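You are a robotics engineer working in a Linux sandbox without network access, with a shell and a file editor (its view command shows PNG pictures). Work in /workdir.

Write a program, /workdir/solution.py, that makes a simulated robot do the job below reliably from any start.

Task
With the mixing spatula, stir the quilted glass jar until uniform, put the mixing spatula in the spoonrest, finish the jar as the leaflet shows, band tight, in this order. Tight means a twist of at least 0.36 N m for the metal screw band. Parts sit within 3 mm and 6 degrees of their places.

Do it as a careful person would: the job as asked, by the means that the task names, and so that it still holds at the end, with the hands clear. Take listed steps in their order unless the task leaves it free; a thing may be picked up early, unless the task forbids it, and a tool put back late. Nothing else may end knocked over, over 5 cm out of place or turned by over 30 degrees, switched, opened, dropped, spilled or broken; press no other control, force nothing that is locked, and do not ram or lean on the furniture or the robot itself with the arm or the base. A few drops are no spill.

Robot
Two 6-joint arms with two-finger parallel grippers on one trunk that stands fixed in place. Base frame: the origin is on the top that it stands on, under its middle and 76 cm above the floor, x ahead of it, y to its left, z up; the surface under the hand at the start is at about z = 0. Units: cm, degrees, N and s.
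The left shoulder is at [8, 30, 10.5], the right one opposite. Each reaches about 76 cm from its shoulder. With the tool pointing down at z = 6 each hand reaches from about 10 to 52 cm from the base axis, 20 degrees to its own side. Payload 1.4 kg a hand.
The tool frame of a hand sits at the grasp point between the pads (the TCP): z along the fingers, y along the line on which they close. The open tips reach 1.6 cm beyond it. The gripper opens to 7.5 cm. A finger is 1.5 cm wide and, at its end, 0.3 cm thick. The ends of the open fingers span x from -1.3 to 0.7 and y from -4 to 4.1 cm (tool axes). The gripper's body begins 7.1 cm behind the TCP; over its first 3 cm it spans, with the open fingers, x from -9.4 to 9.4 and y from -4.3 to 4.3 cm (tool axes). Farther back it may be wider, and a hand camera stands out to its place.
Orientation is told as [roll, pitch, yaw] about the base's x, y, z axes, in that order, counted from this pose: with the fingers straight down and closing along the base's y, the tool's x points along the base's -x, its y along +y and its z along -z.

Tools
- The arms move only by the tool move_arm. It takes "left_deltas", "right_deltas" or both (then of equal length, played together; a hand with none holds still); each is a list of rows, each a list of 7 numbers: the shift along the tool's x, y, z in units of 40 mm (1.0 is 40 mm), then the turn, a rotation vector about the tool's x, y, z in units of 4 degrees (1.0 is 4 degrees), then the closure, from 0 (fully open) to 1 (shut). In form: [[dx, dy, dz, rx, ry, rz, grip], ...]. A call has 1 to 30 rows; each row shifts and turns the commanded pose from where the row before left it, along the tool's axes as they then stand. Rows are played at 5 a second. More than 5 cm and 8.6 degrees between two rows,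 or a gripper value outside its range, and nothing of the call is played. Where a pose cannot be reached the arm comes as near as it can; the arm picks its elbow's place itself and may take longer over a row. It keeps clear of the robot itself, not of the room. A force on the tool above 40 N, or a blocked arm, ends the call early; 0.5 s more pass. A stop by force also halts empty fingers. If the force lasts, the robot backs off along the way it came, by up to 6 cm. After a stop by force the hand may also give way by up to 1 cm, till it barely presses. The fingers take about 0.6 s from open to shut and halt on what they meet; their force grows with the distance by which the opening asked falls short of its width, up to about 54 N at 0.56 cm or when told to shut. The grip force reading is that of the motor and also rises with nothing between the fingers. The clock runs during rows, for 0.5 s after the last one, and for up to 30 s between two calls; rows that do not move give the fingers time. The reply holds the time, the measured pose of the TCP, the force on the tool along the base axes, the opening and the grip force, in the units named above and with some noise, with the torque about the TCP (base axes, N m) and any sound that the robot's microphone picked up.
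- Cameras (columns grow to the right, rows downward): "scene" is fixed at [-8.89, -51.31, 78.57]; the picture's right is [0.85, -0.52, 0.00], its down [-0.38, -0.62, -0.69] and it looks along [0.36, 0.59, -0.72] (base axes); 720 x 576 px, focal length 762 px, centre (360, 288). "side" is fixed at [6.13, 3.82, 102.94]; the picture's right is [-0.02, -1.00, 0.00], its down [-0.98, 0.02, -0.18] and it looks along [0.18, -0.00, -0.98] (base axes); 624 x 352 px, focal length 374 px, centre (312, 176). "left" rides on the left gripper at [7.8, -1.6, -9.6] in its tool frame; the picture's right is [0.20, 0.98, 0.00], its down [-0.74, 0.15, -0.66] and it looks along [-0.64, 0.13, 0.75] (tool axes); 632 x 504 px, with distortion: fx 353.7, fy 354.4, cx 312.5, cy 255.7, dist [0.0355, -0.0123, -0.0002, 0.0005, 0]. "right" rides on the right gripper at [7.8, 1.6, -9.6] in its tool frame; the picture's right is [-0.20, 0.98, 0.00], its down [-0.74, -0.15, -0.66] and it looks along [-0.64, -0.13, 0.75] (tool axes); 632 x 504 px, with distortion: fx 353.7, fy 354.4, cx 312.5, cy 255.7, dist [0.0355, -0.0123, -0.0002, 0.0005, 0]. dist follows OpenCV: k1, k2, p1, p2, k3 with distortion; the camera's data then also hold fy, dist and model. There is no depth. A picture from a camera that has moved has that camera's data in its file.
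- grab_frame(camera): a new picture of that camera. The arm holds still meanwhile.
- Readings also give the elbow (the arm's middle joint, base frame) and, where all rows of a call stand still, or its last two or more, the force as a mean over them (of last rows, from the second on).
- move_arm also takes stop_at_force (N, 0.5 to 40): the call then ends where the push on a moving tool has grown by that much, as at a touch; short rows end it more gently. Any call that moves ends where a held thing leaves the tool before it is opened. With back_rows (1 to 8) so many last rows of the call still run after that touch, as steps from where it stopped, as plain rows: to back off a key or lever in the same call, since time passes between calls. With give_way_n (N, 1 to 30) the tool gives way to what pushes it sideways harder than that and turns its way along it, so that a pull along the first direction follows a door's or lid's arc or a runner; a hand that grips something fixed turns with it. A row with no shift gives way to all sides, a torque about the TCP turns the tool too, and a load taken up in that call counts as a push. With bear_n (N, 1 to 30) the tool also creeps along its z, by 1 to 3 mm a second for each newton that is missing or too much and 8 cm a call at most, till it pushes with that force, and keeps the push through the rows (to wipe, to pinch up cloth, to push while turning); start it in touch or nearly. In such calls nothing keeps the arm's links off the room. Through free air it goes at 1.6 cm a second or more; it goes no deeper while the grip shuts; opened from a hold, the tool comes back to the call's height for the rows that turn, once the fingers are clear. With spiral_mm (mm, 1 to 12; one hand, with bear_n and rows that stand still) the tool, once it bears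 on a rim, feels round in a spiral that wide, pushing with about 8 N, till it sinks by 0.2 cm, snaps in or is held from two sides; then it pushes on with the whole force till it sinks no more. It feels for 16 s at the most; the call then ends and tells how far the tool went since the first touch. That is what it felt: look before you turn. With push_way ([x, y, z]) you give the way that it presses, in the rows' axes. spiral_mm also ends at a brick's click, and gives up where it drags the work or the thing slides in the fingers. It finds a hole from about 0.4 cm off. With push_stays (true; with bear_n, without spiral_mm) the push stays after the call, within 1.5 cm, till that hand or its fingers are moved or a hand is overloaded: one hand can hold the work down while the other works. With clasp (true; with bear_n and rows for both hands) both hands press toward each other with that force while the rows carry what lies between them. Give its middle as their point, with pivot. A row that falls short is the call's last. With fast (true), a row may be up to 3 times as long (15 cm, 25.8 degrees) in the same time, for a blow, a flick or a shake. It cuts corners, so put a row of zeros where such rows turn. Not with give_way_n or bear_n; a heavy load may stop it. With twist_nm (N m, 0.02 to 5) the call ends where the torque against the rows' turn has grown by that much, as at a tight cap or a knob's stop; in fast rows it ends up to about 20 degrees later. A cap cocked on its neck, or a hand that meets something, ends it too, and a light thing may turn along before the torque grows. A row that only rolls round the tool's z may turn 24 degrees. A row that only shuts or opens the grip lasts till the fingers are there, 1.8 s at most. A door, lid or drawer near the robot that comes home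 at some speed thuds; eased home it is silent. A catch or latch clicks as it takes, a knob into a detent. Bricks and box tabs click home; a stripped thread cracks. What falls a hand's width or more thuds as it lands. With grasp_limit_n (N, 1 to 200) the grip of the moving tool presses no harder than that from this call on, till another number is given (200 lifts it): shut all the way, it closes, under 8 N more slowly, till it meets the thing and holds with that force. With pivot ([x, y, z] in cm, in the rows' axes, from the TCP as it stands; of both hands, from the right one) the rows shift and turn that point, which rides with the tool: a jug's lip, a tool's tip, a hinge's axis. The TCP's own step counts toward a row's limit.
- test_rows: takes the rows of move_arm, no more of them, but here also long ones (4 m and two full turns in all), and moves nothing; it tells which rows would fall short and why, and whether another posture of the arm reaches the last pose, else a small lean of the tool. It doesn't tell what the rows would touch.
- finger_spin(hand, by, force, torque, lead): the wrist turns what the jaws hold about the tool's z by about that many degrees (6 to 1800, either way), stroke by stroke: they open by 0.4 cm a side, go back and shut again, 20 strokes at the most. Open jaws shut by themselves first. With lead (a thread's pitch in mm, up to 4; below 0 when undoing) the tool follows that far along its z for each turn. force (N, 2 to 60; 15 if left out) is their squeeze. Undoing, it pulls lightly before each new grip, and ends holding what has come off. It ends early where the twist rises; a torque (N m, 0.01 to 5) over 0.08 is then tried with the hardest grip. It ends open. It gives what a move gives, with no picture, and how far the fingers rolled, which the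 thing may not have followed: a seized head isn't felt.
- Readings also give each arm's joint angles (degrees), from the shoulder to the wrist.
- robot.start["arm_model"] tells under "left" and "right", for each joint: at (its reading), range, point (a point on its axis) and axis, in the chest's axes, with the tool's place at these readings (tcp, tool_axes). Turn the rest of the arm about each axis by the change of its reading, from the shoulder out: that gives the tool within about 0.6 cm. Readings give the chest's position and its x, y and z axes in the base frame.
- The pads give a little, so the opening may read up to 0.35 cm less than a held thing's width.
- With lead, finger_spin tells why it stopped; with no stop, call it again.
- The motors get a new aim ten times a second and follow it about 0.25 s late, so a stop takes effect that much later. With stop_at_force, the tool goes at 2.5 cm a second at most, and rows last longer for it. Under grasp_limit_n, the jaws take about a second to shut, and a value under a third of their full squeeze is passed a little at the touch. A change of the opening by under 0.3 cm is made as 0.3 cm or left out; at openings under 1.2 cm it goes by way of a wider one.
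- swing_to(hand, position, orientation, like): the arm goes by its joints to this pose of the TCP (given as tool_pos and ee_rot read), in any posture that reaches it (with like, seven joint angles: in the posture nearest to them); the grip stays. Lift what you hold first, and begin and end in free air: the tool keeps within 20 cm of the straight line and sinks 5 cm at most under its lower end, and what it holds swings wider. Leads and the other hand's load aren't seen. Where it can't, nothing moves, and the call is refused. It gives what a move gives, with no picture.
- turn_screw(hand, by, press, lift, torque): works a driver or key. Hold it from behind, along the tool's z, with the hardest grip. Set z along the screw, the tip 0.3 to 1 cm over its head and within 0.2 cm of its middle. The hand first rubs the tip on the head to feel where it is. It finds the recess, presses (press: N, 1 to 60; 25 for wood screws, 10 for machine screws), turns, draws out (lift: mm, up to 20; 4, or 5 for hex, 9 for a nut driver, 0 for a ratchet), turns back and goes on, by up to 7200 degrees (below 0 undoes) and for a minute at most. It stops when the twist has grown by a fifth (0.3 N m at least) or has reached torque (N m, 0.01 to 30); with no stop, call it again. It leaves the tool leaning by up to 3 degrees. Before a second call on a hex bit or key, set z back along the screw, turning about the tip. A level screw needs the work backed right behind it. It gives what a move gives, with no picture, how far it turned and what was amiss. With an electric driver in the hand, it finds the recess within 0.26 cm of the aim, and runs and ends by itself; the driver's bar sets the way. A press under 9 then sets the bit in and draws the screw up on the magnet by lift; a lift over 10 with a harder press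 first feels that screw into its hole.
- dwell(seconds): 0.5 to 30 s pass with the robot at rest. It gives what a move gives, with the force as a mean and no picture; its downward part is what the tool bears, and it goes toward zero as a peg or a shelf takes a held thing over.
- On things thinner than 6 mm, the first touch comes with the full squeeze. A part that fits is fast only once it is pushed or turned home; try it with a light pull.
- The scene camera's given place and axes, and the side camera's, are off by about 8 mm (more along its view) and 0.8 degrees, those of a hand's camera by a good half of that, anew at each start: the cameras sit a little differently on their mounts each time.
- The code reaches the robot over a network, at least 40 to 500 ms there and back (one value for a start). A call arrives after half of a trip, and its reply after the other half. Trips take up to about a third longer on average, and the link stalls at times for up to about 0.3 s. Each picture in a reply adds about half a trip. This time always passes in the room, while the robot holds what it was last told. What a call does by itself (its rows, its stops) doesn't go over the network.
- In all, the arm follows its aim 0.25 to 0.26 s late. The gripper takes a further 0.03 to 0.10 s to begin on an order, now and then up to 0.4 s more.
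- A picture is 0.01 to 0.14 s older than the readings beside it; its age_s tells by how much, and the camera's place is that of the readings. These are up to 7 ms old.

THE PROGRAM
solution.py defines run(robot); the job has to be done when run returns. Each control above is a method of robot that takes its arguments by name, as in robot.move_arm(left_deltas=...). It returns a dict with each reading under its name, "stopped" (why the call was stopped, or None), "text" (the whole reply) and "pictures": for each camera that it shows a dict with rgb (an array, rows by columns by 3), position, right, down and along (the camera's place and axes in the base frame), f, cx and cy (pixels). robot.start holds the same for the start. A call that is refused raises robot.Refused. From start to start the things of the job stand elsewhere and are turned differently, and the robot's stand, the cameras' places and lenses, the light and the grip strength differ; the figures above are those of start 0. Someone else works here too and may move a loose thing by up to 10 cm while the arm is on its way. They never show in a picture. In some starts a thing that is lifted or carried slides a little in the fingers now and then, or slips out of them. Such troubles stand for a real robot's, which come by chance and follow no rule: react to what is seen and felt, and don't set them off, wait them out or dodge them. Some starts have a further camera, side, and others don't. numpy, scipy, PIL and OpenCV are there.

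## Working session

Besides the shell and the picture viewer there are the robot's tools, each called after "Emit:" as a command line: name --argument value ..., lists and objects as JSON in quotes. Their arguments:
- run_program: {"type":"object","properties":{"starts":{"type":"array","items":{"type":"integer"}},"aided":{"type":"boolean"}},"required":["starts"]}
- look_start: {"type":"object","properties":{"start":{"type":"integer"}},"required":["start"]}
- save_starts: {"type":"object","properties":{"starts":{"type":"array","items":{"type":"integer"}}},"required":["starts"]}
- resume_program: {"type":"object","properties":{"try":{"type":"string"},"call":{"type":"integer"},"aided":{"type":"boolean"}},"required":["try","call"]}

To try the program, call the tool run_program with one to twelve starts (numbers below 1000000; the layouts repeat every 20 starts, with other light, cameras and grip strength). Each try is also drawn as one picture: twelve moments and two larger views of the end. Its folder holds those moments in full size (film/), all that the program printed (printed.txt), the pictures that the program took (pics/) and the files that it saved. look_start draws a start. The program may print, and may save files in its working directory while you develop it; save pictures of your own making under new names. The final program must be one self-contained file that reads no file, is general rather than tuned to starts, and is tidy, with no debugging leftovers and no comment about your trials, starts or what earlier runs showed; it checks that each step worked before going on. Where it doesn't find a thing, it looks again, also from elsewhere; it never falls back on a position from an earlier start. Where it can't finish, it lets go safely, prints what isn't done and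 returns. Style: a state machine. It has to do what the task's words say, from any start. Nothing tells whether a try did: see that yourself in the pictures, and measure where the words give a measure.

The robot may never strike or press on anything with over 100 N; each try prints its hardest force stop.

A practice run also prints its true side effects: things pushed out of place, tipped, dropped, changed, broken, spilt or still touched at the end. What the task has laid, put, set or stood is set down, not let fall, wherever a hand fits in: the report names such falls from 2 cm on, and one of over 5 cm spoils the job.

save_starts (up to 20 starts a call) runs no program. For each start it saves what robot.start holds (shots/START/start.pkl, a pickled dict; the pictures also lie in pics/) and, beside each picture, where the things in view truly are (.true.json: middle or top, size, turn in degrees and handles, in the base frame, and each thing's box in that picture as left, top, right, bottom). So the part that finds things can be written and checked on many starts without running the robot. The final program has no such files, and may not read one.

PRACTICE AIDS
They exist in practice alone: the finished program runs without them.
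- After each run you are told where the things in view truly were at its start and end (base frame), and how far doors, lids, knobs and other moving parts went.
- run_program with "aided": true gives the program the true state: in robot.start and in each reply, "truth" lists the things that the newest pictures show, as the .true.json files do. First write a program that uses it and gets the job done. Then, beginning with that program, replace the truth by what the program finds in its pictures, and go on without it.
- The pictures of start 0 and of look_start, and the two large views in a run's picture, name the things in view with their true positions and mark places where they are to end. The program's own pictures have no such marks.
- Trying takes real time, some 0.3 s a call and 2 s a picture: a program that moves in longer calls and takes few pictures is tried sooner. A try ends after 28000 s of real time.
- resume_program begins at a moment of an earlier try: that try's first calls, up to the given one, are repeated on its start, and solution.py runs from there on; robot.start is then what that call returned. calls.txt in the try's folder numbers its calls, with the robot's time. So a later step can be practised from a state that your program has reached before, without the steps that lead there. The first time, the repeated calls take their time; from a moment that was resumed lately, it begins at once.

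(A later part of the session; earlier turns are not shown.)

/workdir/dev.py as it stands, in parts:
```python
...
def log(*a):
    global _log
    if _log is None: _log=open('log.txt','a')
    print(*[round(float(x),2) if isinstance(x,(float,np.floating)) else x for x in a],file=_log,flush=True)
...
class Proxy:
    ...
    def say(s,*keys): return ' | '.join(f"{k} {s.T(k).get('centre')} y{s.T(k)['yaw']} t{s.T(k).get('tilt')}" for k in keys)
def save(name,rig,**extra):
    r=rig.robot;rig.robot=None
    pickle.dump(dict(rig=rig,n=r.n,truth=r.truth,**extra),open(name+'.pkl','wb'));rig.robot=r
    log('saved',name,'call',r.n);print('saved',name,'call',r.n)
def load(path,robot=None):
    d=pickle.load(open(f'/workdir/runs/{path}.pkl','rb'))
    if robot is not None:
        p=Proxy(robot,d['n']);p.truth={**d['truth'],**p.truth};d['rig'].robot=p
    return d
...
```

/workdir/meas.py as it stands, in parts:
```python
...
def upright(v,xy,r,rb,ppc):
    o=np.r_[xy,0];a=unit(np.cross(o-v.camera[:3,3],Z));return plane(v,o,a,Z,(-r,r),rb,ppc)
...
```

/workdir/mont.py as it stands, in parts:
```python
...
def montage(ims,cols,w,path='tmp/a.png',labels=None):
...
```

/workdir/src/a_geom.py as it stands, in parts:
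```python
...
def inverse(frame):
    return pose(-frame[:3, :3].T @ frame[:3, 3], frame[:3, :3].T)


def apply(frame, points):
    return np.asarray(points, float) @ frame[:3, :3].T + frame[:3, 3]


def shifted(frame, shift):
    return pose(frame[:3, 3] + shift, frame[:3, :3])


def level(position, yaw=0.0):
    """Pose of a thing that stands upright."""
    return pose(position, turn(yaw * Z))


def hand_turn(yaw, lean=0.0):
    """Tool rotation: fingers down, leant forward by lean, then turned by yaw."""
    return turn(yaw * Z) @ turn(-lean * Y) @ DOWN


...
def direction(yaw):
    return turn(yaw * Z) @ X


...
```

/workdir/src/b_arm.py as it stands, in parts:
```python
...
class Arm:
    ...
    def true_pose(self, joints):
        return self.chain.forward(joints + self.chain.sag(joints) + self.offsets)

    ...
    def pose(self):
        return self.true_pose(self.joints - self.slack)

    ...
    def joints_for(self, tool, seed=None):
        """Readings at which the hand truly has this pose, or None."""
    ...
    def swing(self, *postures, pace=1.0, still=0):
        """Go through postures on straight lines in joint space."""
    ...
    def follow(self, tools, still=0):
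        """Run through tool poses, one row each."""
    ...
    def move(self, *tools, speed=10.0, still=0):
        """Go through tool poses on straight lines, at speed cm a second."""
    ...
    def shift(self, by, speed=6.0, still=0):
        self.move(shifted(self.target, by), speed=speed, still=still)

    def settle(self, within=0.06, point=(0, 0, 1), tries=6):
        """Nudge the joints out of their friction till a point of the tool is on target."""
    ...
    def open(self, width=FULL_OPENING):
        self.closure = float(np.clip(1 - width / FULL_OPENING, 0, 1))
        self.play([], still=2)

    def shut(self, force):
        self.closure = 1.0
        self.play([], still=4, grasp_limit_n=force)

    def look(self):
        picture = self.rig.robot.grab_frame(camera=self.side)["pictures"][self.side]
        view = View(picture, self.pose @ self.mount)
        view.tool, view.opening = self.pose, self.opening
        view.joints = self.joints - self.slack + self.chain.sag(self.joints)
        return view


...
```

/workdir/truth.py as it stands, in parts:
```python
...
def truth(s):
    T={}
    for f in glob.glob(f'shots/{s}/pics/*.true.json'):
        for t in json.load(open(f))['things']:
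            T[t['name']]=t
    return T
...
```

```bash
cd /workdir; cat src/a_geom.py src/b_arm.py
```

```text
"""Stir a sugar scrub, then close and dress its jar as the leaflet shows.

Units are cm, degrees, N and N m. A pose is a 4 x 4 matrix in the base frame.
"""
import itertools

import cv2
import numpy as np
from scipy import ndimage
from scipy.optimize import least_squares
from scipy.spatial.transform import Rotation

X, Y, Z = np.eye(3)
DOWN = np.diag([-1.0, 1.0, -1.0])


class StepFailed(Exception):
    """A step did not work; the state machine may try it again."""


# ---------------------------------------------------------------- geometry

def unit(v):
    v = np.asarray(v, float)
    return v / np.maximum(np.linalg.norm(v, axis=-1, keepdims=True), 1e-12)


def turn(vector):
    """Rotation matrix of a rotation vector."""
    return cv2.Rodrigues(np.radians(np.asarray(vector, float)))[0]


def turn_vector(matrix):
    return Rotation.from_matrix(matrix[:3, :3]).as_rotvec(degrees=True)


def pose(position=(0, 0, 0), rotation=np.eye(3)):
    result = np.eye(4)
    result[:3, :3], result[:3, 3] = rotation, position
    return result


def inverse(frame):
    return pose(-frame[:3, :3].T @ frame[:3, 3], frame[:3, :3].T)


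def apply(frame, points):
    return np.asarray(points, float) @ frame[:3, :3].T + frame[:3, 3]


def shifted(frame, shift):
    return pose(frame[:3, 3] + shift, frame[:3, :3])


def level(position, yaw=0.0):
    """Pose of a thing that stands upright."""
    return pose(position, turn(yaw * Z))


def hand_turn(yaw, lean=0.0):
    """Tool rotation: fingers down, leant forward by lean, then turned by yaw."""
    return turn(yaw * Z) @ turn(-lean * Y) @ DOWN


def heading(v):
    return np.degrees(np.arctan2(v[1], v[0]))


def direction(yaw):
    return turn(yaw * Z) @ X


def wrap(angle):
    return (angle + 180) % 360 - 180


def tilt_of(frame):
    return np.degrees(np.arccos(np.clip(frame[2, 2], -1, 1)))


def gap(a, b):
    """Distance and angle between two poses."""
    return (np.linalg.norm(a[:3, 3] - b[:3, 3]),
            np.linalg.norm(turn_vector(a[:3, :3].T @ b[:3, :3])))


def blend(a, b, share):
    twist = turn_vector(a[:3, :3].T @ b[:3, :3])
    return pose(a[:3, 3] + share * (b[:3, 3] - a[:3, 3]), a[:3, :3] @ turn(share * twist))


# ---------------------------------------------------------------- the robot

JOINTS = [0, 1, 3, 4, 5, 6]          # the readings also list a joint that cannot move
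FULL_OPENING = 7.5
FRICTION = np.array([0.28, 0.62, 0.42, 0.42, 0.48, 0.45])   # how far a joint trails its aim
FLEX = np.array([0, 0.04, 0.04, 0.45, 0.6, 0.6])            # sag per N m of weight
PLAY = np.array([0.13, 0.025, 0.01, 0.01, 0.03, 0.035])     # slack behind each motor
LINK_MASSES = np.array([0, 1.4, 1.0, 0.46, 0.35, 0.6])
HAND_CENTRE = (-3.4, 0, -10)
FINGERTIPS = np.array([[0.4, -4.0, 1.64], [0.4, 4.0, 1.64]])


class Chain:
    """Kinematics of one arm."""

    def __init__(self, start, side):
        model = start["arm_model"][side]
        chest = pose(start["chest position"], np.array(start["chest axes"]).T)
        self.home = np.array(model["at"])[JOINTS]
        self.low, self.high = np.array(model["range"])[JOINTS].T
        self.points = apply(chest, np.array(model["point"])[JOINTS])
        self.axes = unit(np.array(model["axis"])[JOINTS] @ chest[:3, :3].T)
        axes = Rotation.from_matrix(chest[:3, :3] @ np.array(model["tool_axes"]).T).as_matrix()
        self.tool = pose(apply(chest, model["tcp"]), axes)

    def frames(self, joints):
        """Tool pose, and a point on and the direction of each joint's axis."""
        rotation, shift = np.eye(3), np.zeros(3)
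        points, axes = [], []
        for point, axis, angle in zip(self.points, self.axes, joints - self.home):
            points.append(rotation @ point + shift)
            axes.append(rotation @ axis)
            rotation = rotation @ turn(axis * angle)
            shift = points[-1] - rotation @ point
        return pose(shift, rotation) @ self.tool, np.array(points), np.array(axes)

    def forward(self, joints):
        return self.frames(joints)[0]

    def solve(self, goal, seed):
        """Joint angles near seed for a tool pose, whatever their limits, or None."""
        joints = np.array(seed, float)
        for _ in range(60):
            tool, points, axes = self.frames(joints)
            twist = cv2.Rodrigues(goal[:3, :3] @ tool[:3, :3].T)[0].ravel()
            error = np.r_[goal[:3, 3] - tool[:3, 3], 15 * twist]
            if np.linalg.norm(error) < 1e-3:
                return joints
            jacobian = np.vstack([np.cross(axes, tool[:3, 3] - points).T, 15 * axes.T])
            step = np.degrees(np.linalg.solve(jacobian.T @ jacobian + 0.1 * np.eye(6),
                                              jacobian.T @ error))
            joints += step * min(1, 20 / np.abs(step).max())
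        return None

    def margin(self, joints):
        """Distance to the nearest joint limit."""
        if joints is None:
            return -np.inf
        return np.minimum(joints - self.low, self.high - joints).min()

    def sag(self, joints):
        """How far the links' weight bends each joint beyond its reading."""
        tool, points, axes = self.frames(joints)
        centres = np.vstack([(points[:4] + points[1:5]) / 2, points[5], apply(tool, HAND_CENTRE)])
        weights = np.outer(LINK_MASSES, -0.0981 * Z)
        torques = [np.cross(centres[j:] - points[j], weights[j:]).sum(0) @ axes[j]
                   for j in range(6)]
        return FLEX * torques


class View:
    """A picture with the pose of its camera."""

    def __init__(self, picture, camera):
        self.rgb = np.ascontiguousarray(picture["rgb"], np.uint8)
        self.grey = cv2.cvtColor(self.rgb, cv2.COLOR_RGB2GRAY)
        self.focal = np.array([picture["f"], picture.get("fy", picture["f"])], float)
        self.centre = np.array([picture["cx"], picture["cy"]], float)
        self.distortion = np.array(picture.get("dist", np.zeros(5)), float)
        self.camera = camera
        self.joints = self.tool = self.opening = None

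    def project(self, points):
        local = apply(inverse(self.camera), points)
        xy = np.clip(local[..., :2] / np.maximum(local[..., 2:], 0.01), -30, 30)
        r2 = np.minimum((xy * xy).sum(-1, keepdims=True), 2)
        k1, k2 = self.distortion[:2]
        return xy * (1 + k1 * r2 + k2 * r2 * r2) * self.focal + self.centre

    def local_rays(self, pixels):
        """Unit directions of pixels in the camera's own axes."""
        raw = (np.asarray(pixels, float).reshape(-1, 1, 2) - self.centre) / self.focal
        xy = cv2.undistortPoints(raw, np.eye(3), self.distortion).reshape(-1, 2)
        return unit(np.c_[xy, np.ones(len(xy))])


def stated_camera(picture):
    axes = np.array([picture["right"], picture["down"], picture["along"]], float).T
    return pose(picture["position"], Rotation.from_matrix(axes).as_matrix())


class Arm:
    """One arm, steered in true (calibrated) poses, with its joints' friction fed forward."""

    def __init__(self, rig, side):
        start = rig.robot.start
        self.rig, self.side = rig, side
        self.chain = Chain(start, side)
        self.base = self.chain.points[0]
        self.stated_mount = inverse(self.chain.tool) @ stated_camera(start["pictures"][side])
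        self.mount, self.offsets, self.support = self.stated_mount, np.zeros(6), 0
        self.joints = self.goal = self.chain.home      # read and wanted joint angles
        self.lead = np.zeros(6)                        # the motors' aim is goal + lead
        self.slack = np.zeros(6)
        self.aim_known = False
        self.closure = 0.0
        self.note(start)

    def note(self, reply):
        """Take in the readings of a reply."""
        def reading(name):
            return np.array(reply[f"{self.side}_{name}"], float)

        rotation = Rotation.from_euler("xyz", reading("ee_rot"), degrees=True).as_matrix() @ DOWN
        coarse = reading("joint angles")[JOINTS]
        fine = self.chain.solve(pose(reading("tool_pos"), rotation), coarse)
        joints = coarse if fine is None else fine
        self.slack = np.clip(self.slack + joints - self.joints, -PLAY, PLAY)
        self.joints = joints
        self.force = reading("mean force" if f"{self.side}_mean force" in reply else "wrist_force")
        self.torque = reading("wrist_torque")
        self.opening = float(reading("grip_width"))

    def true_pose(self, joints):
        return self.chain.forward(joints + self.chain.sag(joints) + self.offsets)

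    @property
    def pose(self):
        return self.true_pose(self.joints - self.slack)

    @property
    def target(self):
        return self.true_pose(self.goal)

    def joints_for(self, tool, seed=None):
        """Readings at which the hand truly has this pose, or None."""
        if seed is None:
            swivel = heading(tool[:3, 3] - self.base) * self.chain.axes[0, 2]
            seed = np.array([swivel, 15, 90, 55, 90, 0])
        joints = self.chain.solve(tool, seed + self.offsets)
        if joints is None:
            return None
        joints[5] = wrap(joints[5])
        return joints - self.offsets - self.chain.sag(joints)

    def margin(self, *tools):
        """Least room to a joint limit over a run of poses."""
        least, joints = np.inf, None
        for tool in tools:
            joints = self.joints_for(tool, joints)
            least = min(least, self.chain.margin(joints))
        return least

    def anchor(self):
        """Give the motors an aim that is known again: where the arm stands."""
        joints = np.clip(self.joints, self.chain.low + 1, self.chain.high - 1)
        tool = self.chain.forward(joints)
        angles = Rotation.from_matrix(tool[:3, :3] @ DOWN).as_euler("xyz", degrees=True)
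        try:
            self.rig.call("swing_to", hand=self.side, position=tool[:3, 3].tolist(),
                          orientation=angles.tolist(), like=np.insert(joints, 2, 0).tolist())
            self.aim_known = True
        except self.rig.robot.Refused:
            self.aim_known = False
        self.goal, self.lead = joints, np.zeros(6)

    def play(self, path, still=0, **options):
        """Run through joint angles, one row each, then stand for some rows."""
        if not self.aim_known:
            self.anchor()
        path = list(path) + [path[-1] if len(path) else self.goal] * still
        for first in range(0, len(path), 30):
            rows = []
            for goal in path[first:first + 30]:
                lead = self.lead + 5 * (goal - self.goal)
                reach = FRICTION + PLAY
                lead = np.clip(lead, np.minimum(self.lead, -reach), np.maximum(self.lead, reach))
                self.slack = np.clip(self.slack + goal - self.goal, -PLAY, PLAY)
                self.joints = self.joints + goal - self.goal
                rows.append(self.row(goal, lead))
            self.send(rows, **options)

    def row(self, goal, lead):
        before = self.chain.forward(self.goal + self.lead)
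        aim = np.clip(goal + lead, self.chain.low + 0.3, self.chain.high - 0.3)
        self.goal, self.lead = goal, aim - goal
        step = inverse(before) @ self.chain.forward(aim)
        return [*(step[:3, 3] / 4).tolist(), *(turn_vector(step) / 4).tolist(), self.closure]

    def send(self, rows, **options):
        try:
            reply = self.rig.call("move_arm", **{f"{self.side}_deltas": rows}, **options)
        except self.rig.robot.Refused as refusal:
            self.anchor()
            raise StepFailed(f"a move of the {self.side} arm was refused: {refusal}")
        if reply["stopped"] or any("out of reach" in key for key in reply):
            self.anchor()
            raise StepFailed(f"the {self.side} arm stopped: {reply['stopped'] or 'out of reach'}")

    def swing(self, *postures, pace=1.0, still=0):
        """Go through postures on straight lines in joint space."""
        path, last = [], self.goal
        for posture in np.array(postures, float):
            samples = [self.chain.forward(q) for q in np.linspace(last, posture, 9)]
            length, angle = 8 * np.max([gap(a, b) for a, b in zip(samples, samples[1:])], 0)
            count = int(max(length / 2.8, angle / 6, np.abs(posture - last).max() / 8) / pace) + 1
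            path += list(np.linspace(last, posture, count + 1)[1:])
            last = posture
        self.play(path, still)

    def follow(self, tools, still=0):
        """Run through tool poses, one row each."""
        path, joints = [], self.goal
        for tool in tools:
            joints = self.joints_for(tool, joints)
            if self.chain.margin(joints) < 0:
                raise StepFailed(f"the {self.side} hand cannot reach {tool[:3, 3].round(1)}")
            path.append(joints)
        self.play(path, still)

    def move(self, *tools, speed=10.0, still=0):
        """Go through tool poses on straight lines, at speed cm a second."""
        path, last = [], self.target
        for tool in tools:
            length, angle = gap(last, tool)
            count = int(max(5 * length / speed, angle / min(6, 2 + speed / 2))) + 1
            path += [blend(last, tool, (k + 1) / count) for k in range(count)]
            last = tool
        self.follow(path, still)

    def shift(self, by, speed=6.0, still=0):
        self.move(shifted(self.target, by), speed=speed, still=still)

    def settle(self, within=0.06, point=(0, 0, 1), tries=6):
        """Nudge the joints out of their friction till a point of the tool is on target."""
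        for _ in range(tries):
            miss = np.linalg.norm(apply(self.pose, point) - apply(self.target, point))
            if miss < within and gap(self.pose, self.target)[1] < 0.6:
                return
            error = self.goal + self.slack - self.joints
            way = np.sign(error) * (np.abs(error) > (0.04, 0.05, 0.05, 0.08, 0.1, 0.2))
            reverse = way * (self.lead + error) < 0.3 * FRICTION
            lead = np.where(reverse, 0.75 * way * FRICTION, self.lead + 0.8 * error + 0.02 * way)
            lead = np.clip(np.where(way == 0, self.lead, lead), -FRICTION - 0.7, FRICTION + 0.7)
            self.send([self.row(self.goal, lead)])

    def open(self, width=FULL_OPENING):
        self.closure = float(np.clip(1 - width / FULL_OPENING, 0, 1))
        self.play([], still=2)

    def shut(self, force):
        self.closure = 1.0
        self.play([], still=4, grasp_limit_n=force)

    def look(self):
        picture = self.rig.robot.grab_frame(camera=self.side)["pictures"][self.side]
        view = View(picture, self.pose @ self.mount)
        view.tool, view.opening = self.pose, self.opening
        view.joints = self.joints - self.slack + self.chain.sag(self.joints)
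        return view


class Rig:
    """The robot with its two arms."""

    def __init__(self, robot):
        self.robot = robot
        self.left, self.right = Arm(self, "left"), Arm(self, "right")

    def call(self, name, **arguments):
        reply = getattr(self.robot, name)(**arguments)
        self.left.note(reply)
        self.right.note(reply)
        return reply
```

```bash
cd /workdir; cat src/c_calib.py; cat truth.py mont.py meas.py
```

```text
# ---------------------------------------------------------------- calibration

def fingertip_pixels(views, mount):
    """Where the open fingertips show; the rest blurs away in the mean of the views."""
    mean = np.mean([view.grey / np.percentile(view.grey, 75) for view in views], 0)
    local = apply(inverse(mount), FINGERTIPS)
    found = []
    for guess in local[:, :2] / local[:, 2:] * views[0].focal + views[0].centre:
        left, top = (guess - (75, 65)).astype(int)
        patch = cv2.resize(mean[top:top + 170, left:left + 150], None, fx=4, fy=4,
                           interpolation=cv2.INTER_CUBIC)
        dark = patch < 0.55 * np.percentile(patch, 5) + 0.45 * np.percentile(patch, 70)
        dark = cv2.morphologyEx(dark.astype(np.uint8), cv2.MORPH_OPEN, np.ones((5, 5), np.uint8))
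        _, labels, stats, _ = cv2.connectedComponentsWithStats(dark)
        rows, columns = np.nonzero(labels == 1 + stats[1:, cv2.CC_STAT_AREA].argmax())
        end = rows < rows.min() + 12
        found.append((np.array([columns[end].mean(), rows[end].mean()]) - 1.5) / 4 + (left, top))
    return np.array(found)


def matched_rays(views):
    """Features seen in two views: both views' numbers and both rays."""
    sift = cv2.SIFT_create(1800, contrastThreshold=0.015, enable_precise_upscale=True)
    features = []
    for view in views:
        keys, codes = sift.detectAndCompute(view.grey, None)
        if len(keys) < 10:
            features.append(None)
            continue
        features.append((view.local_rays([key.pt for key in keys]),
                         np.sqrt(codes / codes.sum(1, keepdims=True)),
                         np.array([key.size for key in keys])))
    matches = []
    for a, b in itertools.combinations(range(len(views)), 2):
        if features[a] is None or features[b] is None:
            continue
        (rays_a, codes_a, sizes_a), (rays_b, codes_b, sizes_b) = features[a], features[b]
        likeness = codes_a @ codes_b.T
        i, j = np.arange(len(codes_a)), likeness.argmax(1)
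        best, mutual = likeness[i, j], likeness.argmax(0)[j] == i
        likeness[i, j] = -1
        keep = mutual & (1 - best < 0.6 * (1 - likeness.max(1)))
        keep &= np.linalg.norm(rays_a - rays_b[j], axis=1) > 0.02
        blur = np.maximum(1, (sizes_a + sizes_b[j]) / 8)
        matches.append(np.c_[np.full(len(i), a), np.full(len(i), b), rays_a, rays_b[j], blur][keep])
    matches = np.vstack(matches)
    return (matches[:, 0].astype(int), matches[:, 1].astype(int),
            matches[:, 2:5], matches[:, 5:8], matches[:, 8])


def calibrate(arms, views_of):
    """Find each arm's joint offsets and camera mount from its own pictures.

    They are right when the rays to a feature meet from all views, and the
    fingertips show where the camera should see them.
    """
    views = [view for arm in arms for view in views_of[arm]]
    owners = [k for k, arm in enumerate(arms) for _ in views_of[arm]]
    first, second, rays_a, rays_b, blur = matched_rays(views)
    tips = [views_of[arm][0].local_rays(fingertip_pixels(views_of[arm], arm.stated_mount))
            for arm in arms]
    focal = views[0].focal[0]
    spread = np.r_[np.tile([3, 1, 1, 3, 3, 3, 0.6, 0.6, 0.6, 0.6, 0.6, 0.6], len(arms)),
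                   np.tile([0.03, 0.03, 0.03, 0.07, 0.07, 0.07], len(views))]

    def unpack(x):
        per_arm, per_view = x[:12 * len(arms)].reshape(-1, 12), x[12 * len(arms):].reshape(-1, 6)
        mounts = [arm.stated_mount @ pose(v[6:9], turn(v[9:])) for arm, v in zip(arms, per_arm)]
        return per_arm[:, :6], mounts, per_view

    def cameras(x):
        offsets, mounts, jitters = unpack(x)
        return np.array([arms[k].chain.forward(view.joints + offsets[k]) @ mounts[k]
                         @ pose(jitter[:3], turn(jitter[3:]))
                         for k, view, jitter in zip(owners, views, jitters)])

    def misses(x):
        frames = cameras(x)
        a = np.einsum("nij,nj->ni", frames[first, :3, :3], rays_a)
        b = np.einsum("nij,nj->ni", frames[second, :3, :3], rays_b)
        base = unit(frames[second, :3, 3] - frames[first, :3, 3])
        across_a, across_b = np.cross(base, a), np.cross(base, b)
        scale = np.sqrt((across_a ** 2).sum(1) + (across_b ** 2).sum(1))
        tip_misses = [unit(apply(inverse(mount), FINGERTIPS)) - seen
                      for mount, seen in zip(unpack(x)[1], tips)]
        return focal * np.r_[(across_a * b).sum(1) / scale / blur, np.ravel(tip_misses)]

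    x = np.zeros(len(spread))
    for tolerance in (30, 15, 8, 4, 2, 1, 0.7, 0.5):
        miss = misses(x)
        jacobian = np.array([(misses(x + 0.01 * step) - miss) / 0.01 for step in np.diag(spread)]).T
        step = np.zeros(len(x))
        for _ in range(6):
            weight = 1 / (1 + ((miss + jacobian @ step) / tolerance) ** 2) ** 2 / 0.3 ** 2
            weight[len(first):] = 1 / (0.5 ** 2 + (miss + jacobian @ step)[len(first):] ** 2 / 9)
            step = -np.linalg.solve(jacobian.T * weight @ jacobian + np.eye(len(x)),
                                    jacobian.T @ (weight * miss) + x / spread)
        x += step * spread
    agreeing = np.abs(misses(x)[:len(first)]) < 0.7
    offsets, mounts, _ = unpack(x)
    for k, arm in enumerate(arms):
        own = (np.array(owners)[first] == k) & (np.array(owners)[second] == k)
        arm.offsets, arm.mount, arm.support = offsets[k], mounts[k], (agreeing & own).sum()
    for k, view, camera in zip(owners, views, cameras(x)):
        view.camera, view.tool = camera, camera @ inverse(mounts[k])
    return misses(x)[len(first):]


import json,glob
def truth(s):
    T={}
    for f in glob.glob(f'shots/{s}/pics/*.true.json'):
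        for t in json.load(open(f))['things']:
            T[t['name']]=t
    return T
if __name__=='__main__':
    names=['mixing spatula','quilted glass jar','spoonrest inside','flat metal lid','metal screw band','jar finishing board','round scrub label','jar collar','small wooden scoop','essential oil vial']
    for n in names:
        print(n)
        for s in range(20):
            t=truth(s).get(n)
            if t: print('  ',s,t.get('centre',t.get('top')),t['size'],t['yaw'],t.get('foot_top_z'))
            else: print('  ',s,None)
    print(set(n for s in range(20) for n in truth(s)))
import cv2,numpy as np
def montage(ims,cols,w,path='tmp/a.png',labels=None):
    h=int(max(i.shape[0]*w/i.shape[1] for i in ims));out=[]
    for k,im in enumerate(ims):
        t=np.zeros((h,w,3),np.uint8);hh=int(im.shape[0]*w/im.shape[1])
        t[:hh]=cv2.resize(np.ascontiguousarray(im),(w,hh),interpolation=cv2.INTER_AREA if w<im.shape[1] else cv2.INTER_CUBIC)
        cv2.putText(t,str(labels[k] if labels is not None else k),(4,16),0,0.55,(255,0,0),2);out.append(t)
    while len(out)%cols: out.append(np.zeros_like(out[0]))
    cv2.imwrite(path,np.vstack([np.hstack(out[i:i+cols]) for i in range(0,len(out),cols)])[:,:,::-1])
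from dev import *
def closeups():
    rig=load('006_start8/cal')['rig'];out=[]
    for d in pickle.load(open('/workdir/runs/004_start8/data.pkl','rb'))['data']:
        arm=getattr(rig,d['side']);arm.note(d['r']);v=View(d['pic'],arm.pose@arm.mount);v.tool=arm.pose;v.opening=arm.opening;out.append(v)
    return out
def plane(v,o,a,b,ra,rb,ppc,grid=1):
    A,B=np.meshgrid(np.arange(ra[0],ra[1],1/ppc),np.arange(rb[1],rb[0],-1/ppc))
    uv=v.project(np.array(o)+A[...,None]*a+B[...,None]*b).astype(np.float32)
    im=cv2.remap(v.rgb,uv[...,0],uv[...,1],cv2.INTER_CUBIC)
    if grid:
      for x in np.arange(np.ceil(ra[0]),ra[1],grid):
        for y in np.arange(np.ceil(rb[0]),rb[1],grid): cv2.circle(im,(int(round((x-ra[0])*ppc)),int(round((rb[1]-y)*ppc))),1,(255,0,0),-1)
        cv2.putText(im,'%g'%x,(int((x-ra[0])*ppc)-5,im.shape[0]-4),0,.35,(255,255,0),1)
      for y in np.arange(np.ceil(rb[0]),rb[1],grid): cv2.putText(im,'%g'%y,(2,int((rb[1]-y)*ppc)+4),0,.35,(255,255,0),1)
    return im
def upright(v,xy,r,rb,ppc):
    o=np.r_[xy,0];a=unit(np.cross(o-v.camera[:3,3],Z));return plane(v,o,a,Z,(-r,r),rb,ppc)
def row(ims,path='tmp/a.png'):
    def h(ims):
        H=max(i.shape[0] for i in ims);return np.hstack([np.pad(i,((0,H-i.shape[0]+4),(0,4),(0,0))) for i in ims])
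    rows=[h(r) for r in (ims if isinstance(ims[0],list) else [ims])];W=max(r.shape[1] for r in rows)
    cv2.imwrite('/workdir/'+path,np.vstack([np.pad(r,((0,0),(0,W-r.shape[1]),(0,0))) for r in rows])[:,:,::-1])
if __name__=='__main__':
    V=closeups();v=V[0];T=v.tool;g=lambda im:np.uint8(255*(im/255)**.55)
    w=V[15];rig=load('006_start8/cal')['rig'];rig.left.note(pickle.load(open('/workdir/runs/004_start8/data.pkl','rb'))['data'][15]['r']);L=rig.left.pose
    row([[g(plane(v,apply(T,[0,3.75,0]),T[:3,0],T[:3,2],(-7,4),(-7,3),45)),g(plane(w,apply(L,[0,-3.75,0]),L[:3,0],L[:3,2],(-13,4),(-16,3),24)),
        plane(V[19],[42.6,30.9,3.93],X,Y,(-3.5,6),(-4,4),55)],
        [plane(V[21],[41.9,12.6,2.4],X,Y,(-5,5),(-6.5,6.5),45),upright(V[20],[46,24.6],2,(0,9),65),upright(V[18],[46.1,19.1],2,(0,9),65),upright(V[15],[31.1,5.1],5,(-1,12),45)]])
```

View /workdir/start0/pics/000_scene.png

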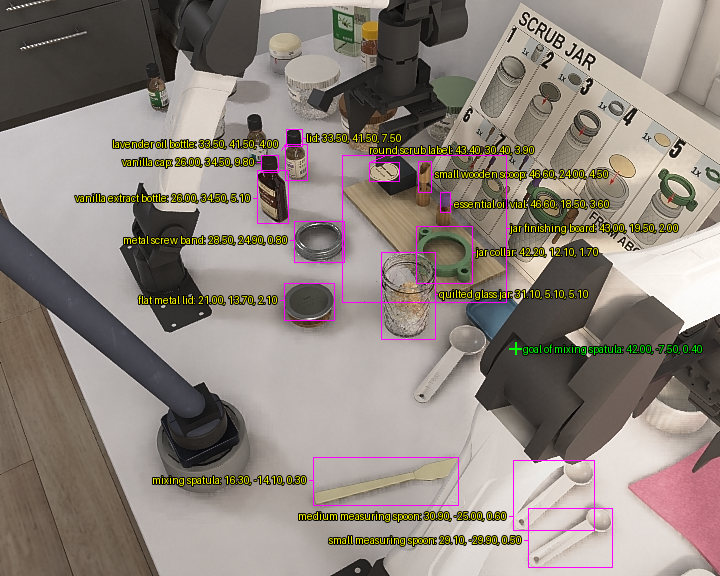

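```bash
cd /workdir; python -c "
from truth import *
for k,v in truth(8).items(): print(k,{a:b for a,b in v.items() if a not in('name','box')})
"; python meas.py
```

```text
mixing spatula {'centre': [24.7, -13.4, 0.3], 'size': [17.5, 2.1, 0.5], 'yaw': -8.0, 'tilt': 0, 'foot_top_z': [0.0, 0.5]}
quilted glass jar {'centre': [31.1, 5.1, 5.1], 'size': [6.6, 6.6, 10.1], 'yaw': -90.0, 'tilt': 0, 'foot_top_z': [0.0, 10.1]}
spoonrest inside {'top': [42.0, -7.5, 0.4], 'size': [20.0, 6.0], 'yaw': -90.0}
flat metal lid {'centre': [26.0, 14.8, 2.1], 'size': [6.8, 6.8, 0.2], 'yaw': -86.0, 'tilt': 0, 'foot_top_z': [2.0, 2.2]}
round scrub label {'centre': [42.6, 30.9, 3.9], 'size': [4.8, 4.8, 0.0], 'yaw': -88.0, 'tilt': 0, 'foot_top_z': [3.9, 4.0]}
jar collar {'centre': [41.9, 12.6, 1.7], 'size': [11.6, 8.1, 1.5], 'yaw': -88.0, 'tilt': 0, 'foot_top_z': [0.9, 2.4]}
small wooden scoop {'centre': [46.0, 24.6, 4.5], 'size': [1.8, 1.8, 7.2], 'yaw': -88.0, 'tilt': 0, 'foot_top_z': [0.9, 8.1]}
essential oil vial {'centre': [46.1, 19.1, 3.6], 'size': [1.4, 1.4, 5.4], 'yaw': -88.0, 'tilt': 0, 'foot_top_z': [0.9, 6.3]}
metal screw band {'centre': [28.5, 24.9, 0.8], 'size': [7.3, 7.3, 1.6], 'yaw': -60.0, 'tilt': 0, 'foot_top_z': [0.0, 1.6]}
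jar finishing board {'centre': [42.5, 20.0, 2.0], 'size': [28.0, 11.0, 3.9], 'yaw': -88.0, 'tilt': 0, 'foot_top_z': [0.0, 3.9]}
lid {'centre': [33.5, 41.5, 7.5], 'size': [2.4, 2.4, 1.8], 'yaw': -80.0, 'tilt': 0, 'foot_top_z': [6.6, 8.4]}
vanilla cap {'centre': [26.0, 34.5, 9.8], 'size': [2.4, 2.4, 1.5], 'yaw': -78.0, 'tilt': 0, 'foot_top_z': [9.0, 10.5]}
medium measuring spoon {'centre': [30.9, -25.0, 0.6], 'size': [11.6, 3.3, 1.2], 'yaw': 7.0, 'tilt': 0, 'foot_top_z': [0.0, 1.3]}
small measuring spoon {'centre': [29.1, -29.9, 0.5], 'size': [10.6, 2.7, 1.0], 'yaw': -2.0, 'tilt': 0, 'foot_top_z': [0.0, 1.0]}
lavender oil bottle {'centre': [33.5, 41.5, 4.0], 'size': [3.2, 3.2, 8.0], 'yaw': -80.0, 'tilt': 0, 'foot_top_z': [0.0, 8.0]}
vanilla extract bottle {'centre': [26.0, 34.5, 5.1], 'size': [4.6, 2.5, 10.2], 'yaw': -78.0, 'tilt': 0, 'foot_top_z': [0.0, 10.2]}
```

View /workdir/tmp/a.png

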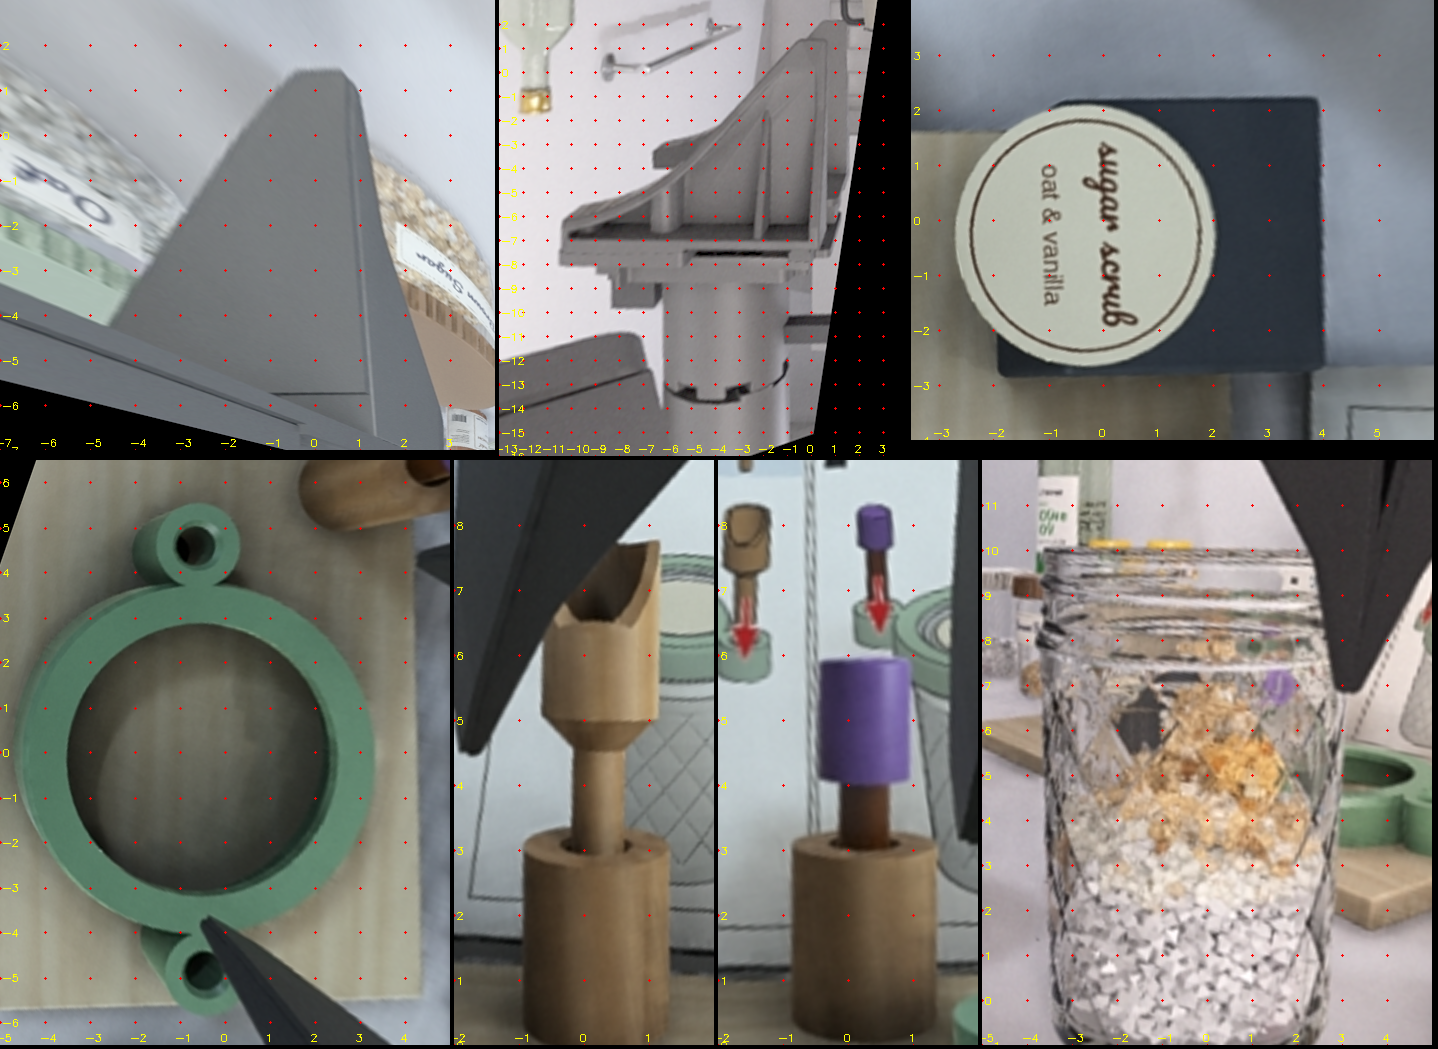

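```bash
cd /workdir; cat > solution.py <<'E'
import sys; sys.path.insert(0,'/workdir')
from dev import *
def run(robot):
    d=load('006_start8/cal',robot);rig=d['rig'];R=rig.robot;arm=rig.right;L=rig.left
    ims=[];V=[]
    def snap(a): v=a.look();V.append(v);ims.append(v.rgb);log(len(ims)-1,R.say('spatula','quilted'),'tcp',arm.pose[:3,3],'w',arm.opening,'F',arm.force)
    try:
        sp=level([24.7,-13.4,0.25],-8);lam=25
        g=pose(apply(sp,[-6.5,0,0])*[1,1,0]+[0,0,1.68],hand_turn(-8,lam))
        arm.open(4)
        arm.swing(arm.joints_for(shifted(g,[0,0,12])),still=2);snap(arm)
        arm.move(shifted(g,[0,0,2]),still=2);snap(arm)
        arm.move(g,speed=3);arm.settle(0.1);snap(arm)
        arm.shut(54);snap(arm)
        arm.shift([0,0,12]);snap(arm)
        hold=inverse(g)@sp
        up=pose([31.1,5.1,26.5],hand_turn(-60,lam-90))
        q=arm.joints_for(up,np.array([31,26,72,79,25,93.]));log(q,arm.goal)
        tipl=apply(hold,[8.75,0,0]);log('tip',tipl,apply(up,tipl))
        up=shifted(up,(np.array([31.1,5.1,11.5])-apply(up,tipl)))
        q=arm.joints_for(up,q);log(q,up[:3,3])
        mid=arm.joints_for(shifted(up,[0,-14,0]),q);log(mid)
        for a in np.linspace(arm.goal,mid,8): log(apply(arm.true_pose(a),tipl),arm.true_pose(a)[:3,3])
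        L.swing(L.joints_for(pose([28,14,16],hand_turn(-70,25))),still=2)
        snap(L)
        save('held',rig,hold=hold,up=up,mid=mid,tipl=tipl,V=V)
    finally: montage(ims,3,480,'m.png')
E
```

```text
(no output)
```

Emit:
resume_program --try "006_start8" --call 62 --aided true

```text
start 8: the program ran to its end; ended at 134 s after 19 calls; force stops 0; side effects: spatula is still touched; picture: runs/007_start8/film.png
truly, at the start (base frame, cm): mixing spatula middle [24.7, -13.4, 0.3], turned -8.0 degrees; quilted glass jar middle [31.1, 5.1, 5.1], turned -90.0 degrees; spoonrest inside top [42.0, -7.5, 0.4], turned -90.0 degrees; flat metal lid middle [26.0, 14.8, 2.1], turned -86.0 degrees; round scrub label middle [42.6, 30.9, 3.9], turned -88.0 degrees; jar collar middle [41.9, 12.6, 1.7], turned -88.0 degrees; small wooden scoop middle [46.0, 24.6, 4.5], turned -88.0 degrees; essential oil vial middle [46.1, 19.1, 3.6], turned -88.0 degrees; metal screw band middle [28.5, 24.9, 0.8], turned -60.0 degrees; jar finishing board middle [42.5, 20.0, 2.0], turned -88.0 degrees; lid middle [33.5, 41.5, 7.5], turned -80.0 degrees; vanilla cap middle [26.0, 34.5, 9.8], turned -78.0 degrees; medium measuring spoon middle [30.9, -25.0, 0.6], turned 7.0 degrees; small measuring spoon middle [29.1, -29.9, 0.5], turned -2.0 degrees; lavender oil bottle middle [33.5, 41.5, 4.0], turned -80.0 degrees; vanilla extract bottle middle [26.0, 34.5, 5.1], turned -78.0 degrees
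truly, at the end (base frame, cm): mixing spatula middle [25.0, -13.6, 12.1], turned -10.0 degrees; quilted glass jar middle [31.1, 5.1, 5.1], turned -90.0 degrees; spoonrest inside top [42.0, -7.5, 0.4], turned -90.0 degrees; flat metal lid middle [26.0, 14.8, 2.1], turned -86.0 degrees; round scrub label middle [42.6, 30.9, 3.9], turned -88.0 degrees; jar collar middle [41.9, 12.6, 1.7], turned -88.0 degrees; small wooden scoop middle [46.0, 24.6, 4.5], turned -88.0 degrees; essential oil vial middle [46.1, 19.1, 3.6], turned -88.0 degrees; metal screw band middle [28.5, 24.9, 0.8], turned -60.0 degrees; wooden lid rest middle [26.0, 14.8, 1.0], turned -86.0 degrees; large measuring spoon middle [31.5, -4.2, 0.9], turned 20.0 degrees; vanilla cap middle [26.0, 34.5, 9.8], turned -78.0 degrees; medium measuring spoon middle [30.9, -25.0, 0.6], turned 7.0 degrees; jar finishing board middle [42.5, 20.0, 2.0], turned -88.0 degrees; vanilla extract bottle middle [26.0, 34.5, 5.1], turned -78.0 degrees; small measuring spoon middle [29.1, -29.9, 0.5], turned -2.0 degrees
saved held call 81
```

```bash
cd /workdir; cat runs/007_start8/log.txt; tail -3 runs/007_start8/calls.txt | cut -c1-200
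```

```text
0 spatula [24.7, -13.4, 0.3] y-8.0 t0 | quilted [31.1, 5.1, 5.1] y-90.0 t0 tcp [ 18.21 -12.58  13.49] w 4.0 F [ 0.42 -0.29  0.82]
1 spatula [24.7, -13.4, 0.3] y-8.0 t0 | quilted [31.1, 5.1, 5.1] y-90.0 t0 tcp [ 18.1  -12.45   3.45] w 4.0 F [-0.03  0.29  0.49]
2 spatula [24.7, -13.4, 0.3] y-8.0 t0 | quilted [31.1, 5.1, 5.1] y-90.0 t0 tcp [ 18.07 -12.37   1.8 ] w 4.0 F [-3.6  0.3 11.4]
3 spatula [24.7, -13.3, 0.3] y-9.0 t0 | quilted [31.1, 5.1, 5.1] y-90.0 t0 tcp [ 18.15 -12.51   1.78] w 1.22 F [-3.09 -0.7   9.83]
4 spatula [24.9, -13.6, 12.0] y-10.0 t1 | quilted [31.1, 5.1, 5.1] y-90.0 t0 tcp [ 18.48 -12.66  13.56] w 1.22 F [-0.3 -1.9  0. ]
[31.32 26.5  70.03 78.41 23.09 90.32] [ 62.68 -17.8  115.87  71.15 111.95  66.04]
tip [-13.22  -0.     7.74] [30.39  6.34 11.25]
[29.23 28.08 67.1  84.27 23.06 85.39] [31.82  3.86 26.75]
[  8.61  27.01  72.35 116.85  30.58  44.37]
[ 33.36 -14.64  12.25] [ 18.26 -12.52  13.68]
[ 31.84 -15.63   9.15] [ 17.65 -12.53  14.03]
[ 29.75 -16.09   6.97] [ 17.41 -12.07  15.09]
[ 27.63 -15.69   5.88] [ 17.89 -11.18  16.8 ]
[ 26.13 -14.4    5.94] [ 19.44 -10.12  19.04]
[ 25.91 -12.45   7.06] [22.28 -9.26 21.6 ]
[ 27.48 -10.36   9.03] [26.47 -9.09 24.26]
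[31.09 -8.9  11.5 ] [ 31.81 -10.14  26.75]
5 spatula [25.0, -13.6, 12.1] y-10.0 t1 | quilted [31.1, 5.1, 5.1] y-90.0 t0 tcp [ 18.48 -12.67  13.57] w 1.22 F [ 0.   -0.91 -1.3 ]
saved held call 81
79 129.8 s grab_frame
80 133.6 s move_arm
81 133.9 s grab_frame
```

View /workdir/runs/007_start8/m.png

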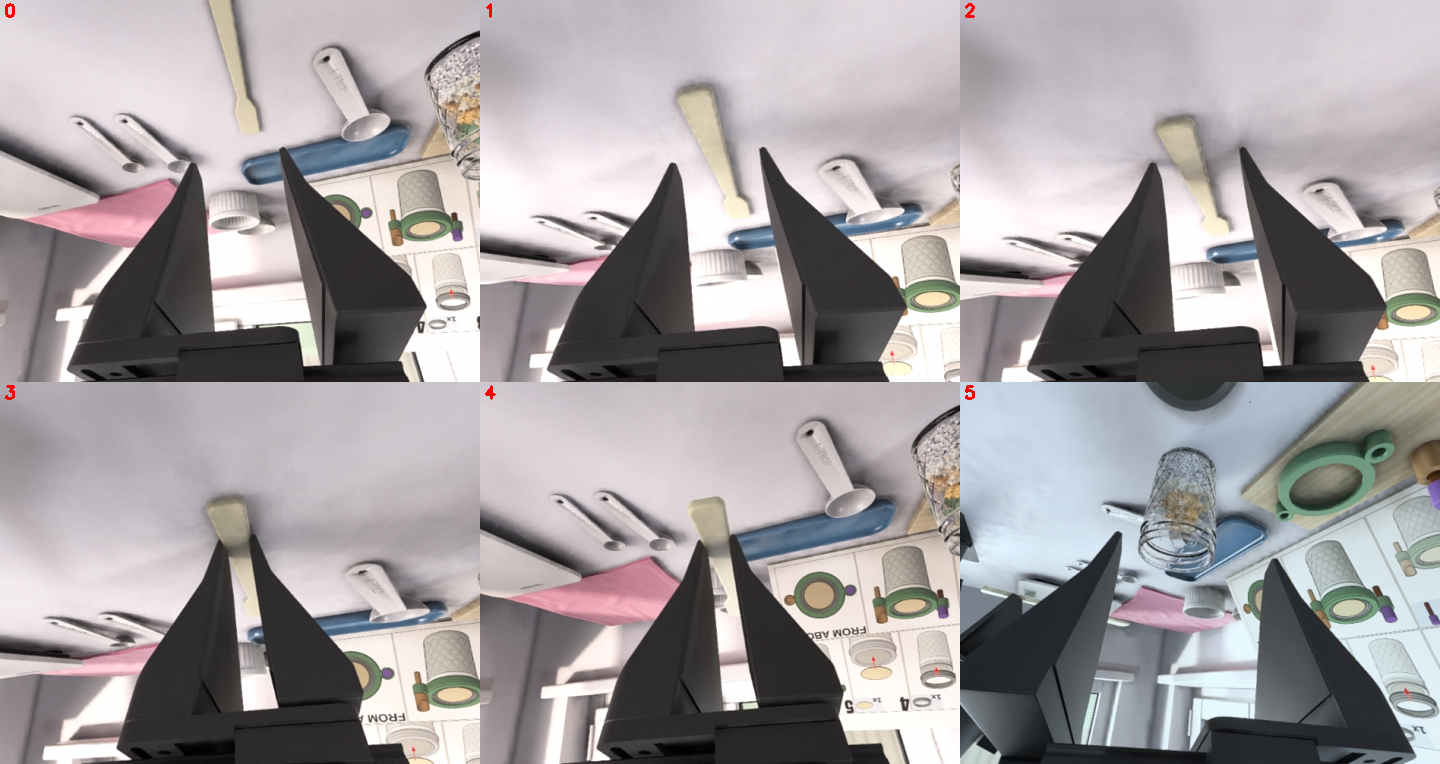

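```bash
cd /workdir; cat > solution.py <<'E'
import sys; sys.path.insert(0,'/workdir')
from dev import *
from meas import upright
def run(robot):
    d=load('007_start8/held',robot);rig=d['rig'];R=rig.robot;arm=rig.right;L=rig.left
    ims=[];V=[];up=d['up'];tipl=d['tipl']
    def snap(a): v=a.look();V.append(v);ims.append(upright(v,[31.1,5.1],6,(-2,18),25));log(len(ims)-1,R.say('spatula','quilted'),'tip',apply(arm.pose,tipl),'w',arm.opening,'F',arm.force)
    try:
        L.swing(L.joints_for(pose([23,15,9],hand_turn(-50,45))),still=2)
        arm.shift([0,0,3])
        arm.swing(d['mid']);arm.move(up,still=2);snap(L)
        arm.shift([0,0,-5],speed=3,still=2);snap(L)
        arm.shift([0,0,-5],speed=3,still=2);snap(L)
        c=arm.target
        save('in',rig,c=c,**{k:d[k] for k in ('hold','up','mid','tipl')})
        for k in range(9):
            arm.follow([shifted(c,1.3*min(1,(i+1)/3)*direction(i*24)) for i in range(30)]);snap(L)
        arm.move(c);arm.shift([0,0,10],speed=3);snap(L)
        save('out',rig,c=c,V=V,**{k:d[k] for k in ('hold','up','mid','tipl')})
    finally: montage(ims,7,220,'m.png')
E
```

```text
(no output)
```

Emit:
resume_program --try "007_start8" --call 81 --aided true

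```text
start 8: the program crashed; ended at 143 s after 3 calls; force stops 0; side effects: spatula is still touched; picture: runs/008_start8/film.png
truly, at the start (base frame, cm): mixing spatula middle [24.7, -13.4, 0.3], turned -8.0 degrees; quilted glass jar middle [31.1, 5.1, 5.1], turned -90.0 degrees; spoonrest inside top [42.0, -7.5, 0.4], turned -90.0 degrees; flat metal lid middle [26.0, 14.8, 2.1], turned -86.0 degrees; round scrub label middle [42.6, 30.9, 3.9], turned -88.0 degrees; jar collar middle [41.9, 12.6, 1.7], turned -88.0 degrees; small wooden scoop middle [46.0, 24.6, 4.5], turned -88.0 degrees; essential oil vial middle [46.1, 19.1, 3.6], turned -88.0 degrees; metal screw band middle [28.5, 24.9, 0.8], turned -60.0 degrees; jar finishing board middle [42.5, 20.0, 2.0], turned -88.0 degrees; lid middle [33.5, 41.5, 7.5], turned -80.0 degrees; vanilla cap middle [26.0, 34.5, 9.8], turned -78.0 degrees; medium measuring spoon middle [30.9, -25.0, 0.6], turned 7.0 degrees; small measuring spoon middle [29.1, -29.9, 0.5], turned -2.0 degrees; lavender oil bottle middle [33.5, 41.5, 4.0], turned -80.0 degrees; vanilla extract bottle middle [26.0, 34.5, 5.1], turned -78.0 degrees
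truly, at the end (base frame, cm): mixing spatula middle [40.0, -7.5, 17.0], turned 9.0 degrees; quilted glass jar middle [31.1, 5.1, 5.1], turned -90.0 degrees; spoonrest inside top [42.0, -7.5, 0.4], turned -90.0 degrees; flat metal lid middle [26.0, 14.8, 2.1], turned -86.0 degrees; round scrub label middle [42.6, 30.9, 3.9], turned -88.0 degrees; jar collar middle [41.9, 12.6, 1.7], turned -88.0 degrees; small wooden scoop middle [46.0, 24.6, 4.5], turned -88.0 degrees; essential oil vial middle [46.1, 19.1, 3.6], turned -88.0 degrees; metal screw band middle [28.5, 24.9, 0.8], turned -60.0 degrees; wooden lid rest middle [26.0, 14.8, 1.0], turned -86.0 degrees; vanilla extract bottle middle [26.0, 34.5, 5.1], turned -78.0 degrees; large measuring spoon middle [31.5, -4.2, 0.9], turned 20.0 degrees; jar finishing board middle [42.5, 20.0, 2.0], turned -88.0 degrees; spoonrest middle [42.0, -7.5, 0.6], turned -90.0 degrees; medium measuring spoon middle [30.9, -25.0, 0.6], turned 7.0 degrees; ramekin middle [51.5, -23.0, 2.3], turned -90.0 degrees
Traceback (most recent call last):
  File "solution.py", line 11, in run
    arm.swing(d['mid']);arm.move(up,still=2);snap(L)
                        ~~~~~~~~^^^^^^^^^^^^
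  File "/workdir/src/b_arm.py", line 239, in move
    self.follow(path, still)
    ~~~~~~~~~~~^^^^^^^^^^^^^
  File "/workdir/src/b_arm.py", line 227, in follow
    raise StepFailed(f"the {self.side} hand cannot reach {tool[:3, 3].round(1)}")
core.StepFailed: the right hand cannot reach [31.8 -8.4 26.8]

During handling of the above exception, another exception occurred:

Traceback (most recent call last):
  File "solution.py", line 20, in run
    finally: montage(ims,7,220,'m.png')
             ~~~~~~~^^^^^^^^^^^^^^^^^^^
  File "/workdir/mont.py", line 3, in montage
    h=int(max(i.shape[0]*w/i.shape[1] for i in ims));out=[]
          ~~~^^^^^^^^^^^^^^^^^^^^^^^^^^^^^^^^^^^^^^
ValueError: max() iterable argument is empty
```

```bash
cd /workdir; cat runs/008_start8/log.txt
```

```text
cat: runs/008_start8/log.txt: No such file or directory
```

View /workdir/runs/008_start8/m.png

```text
The path /workdir/runs/008_start8/m.png does not exist. Please provide a valid path.
```

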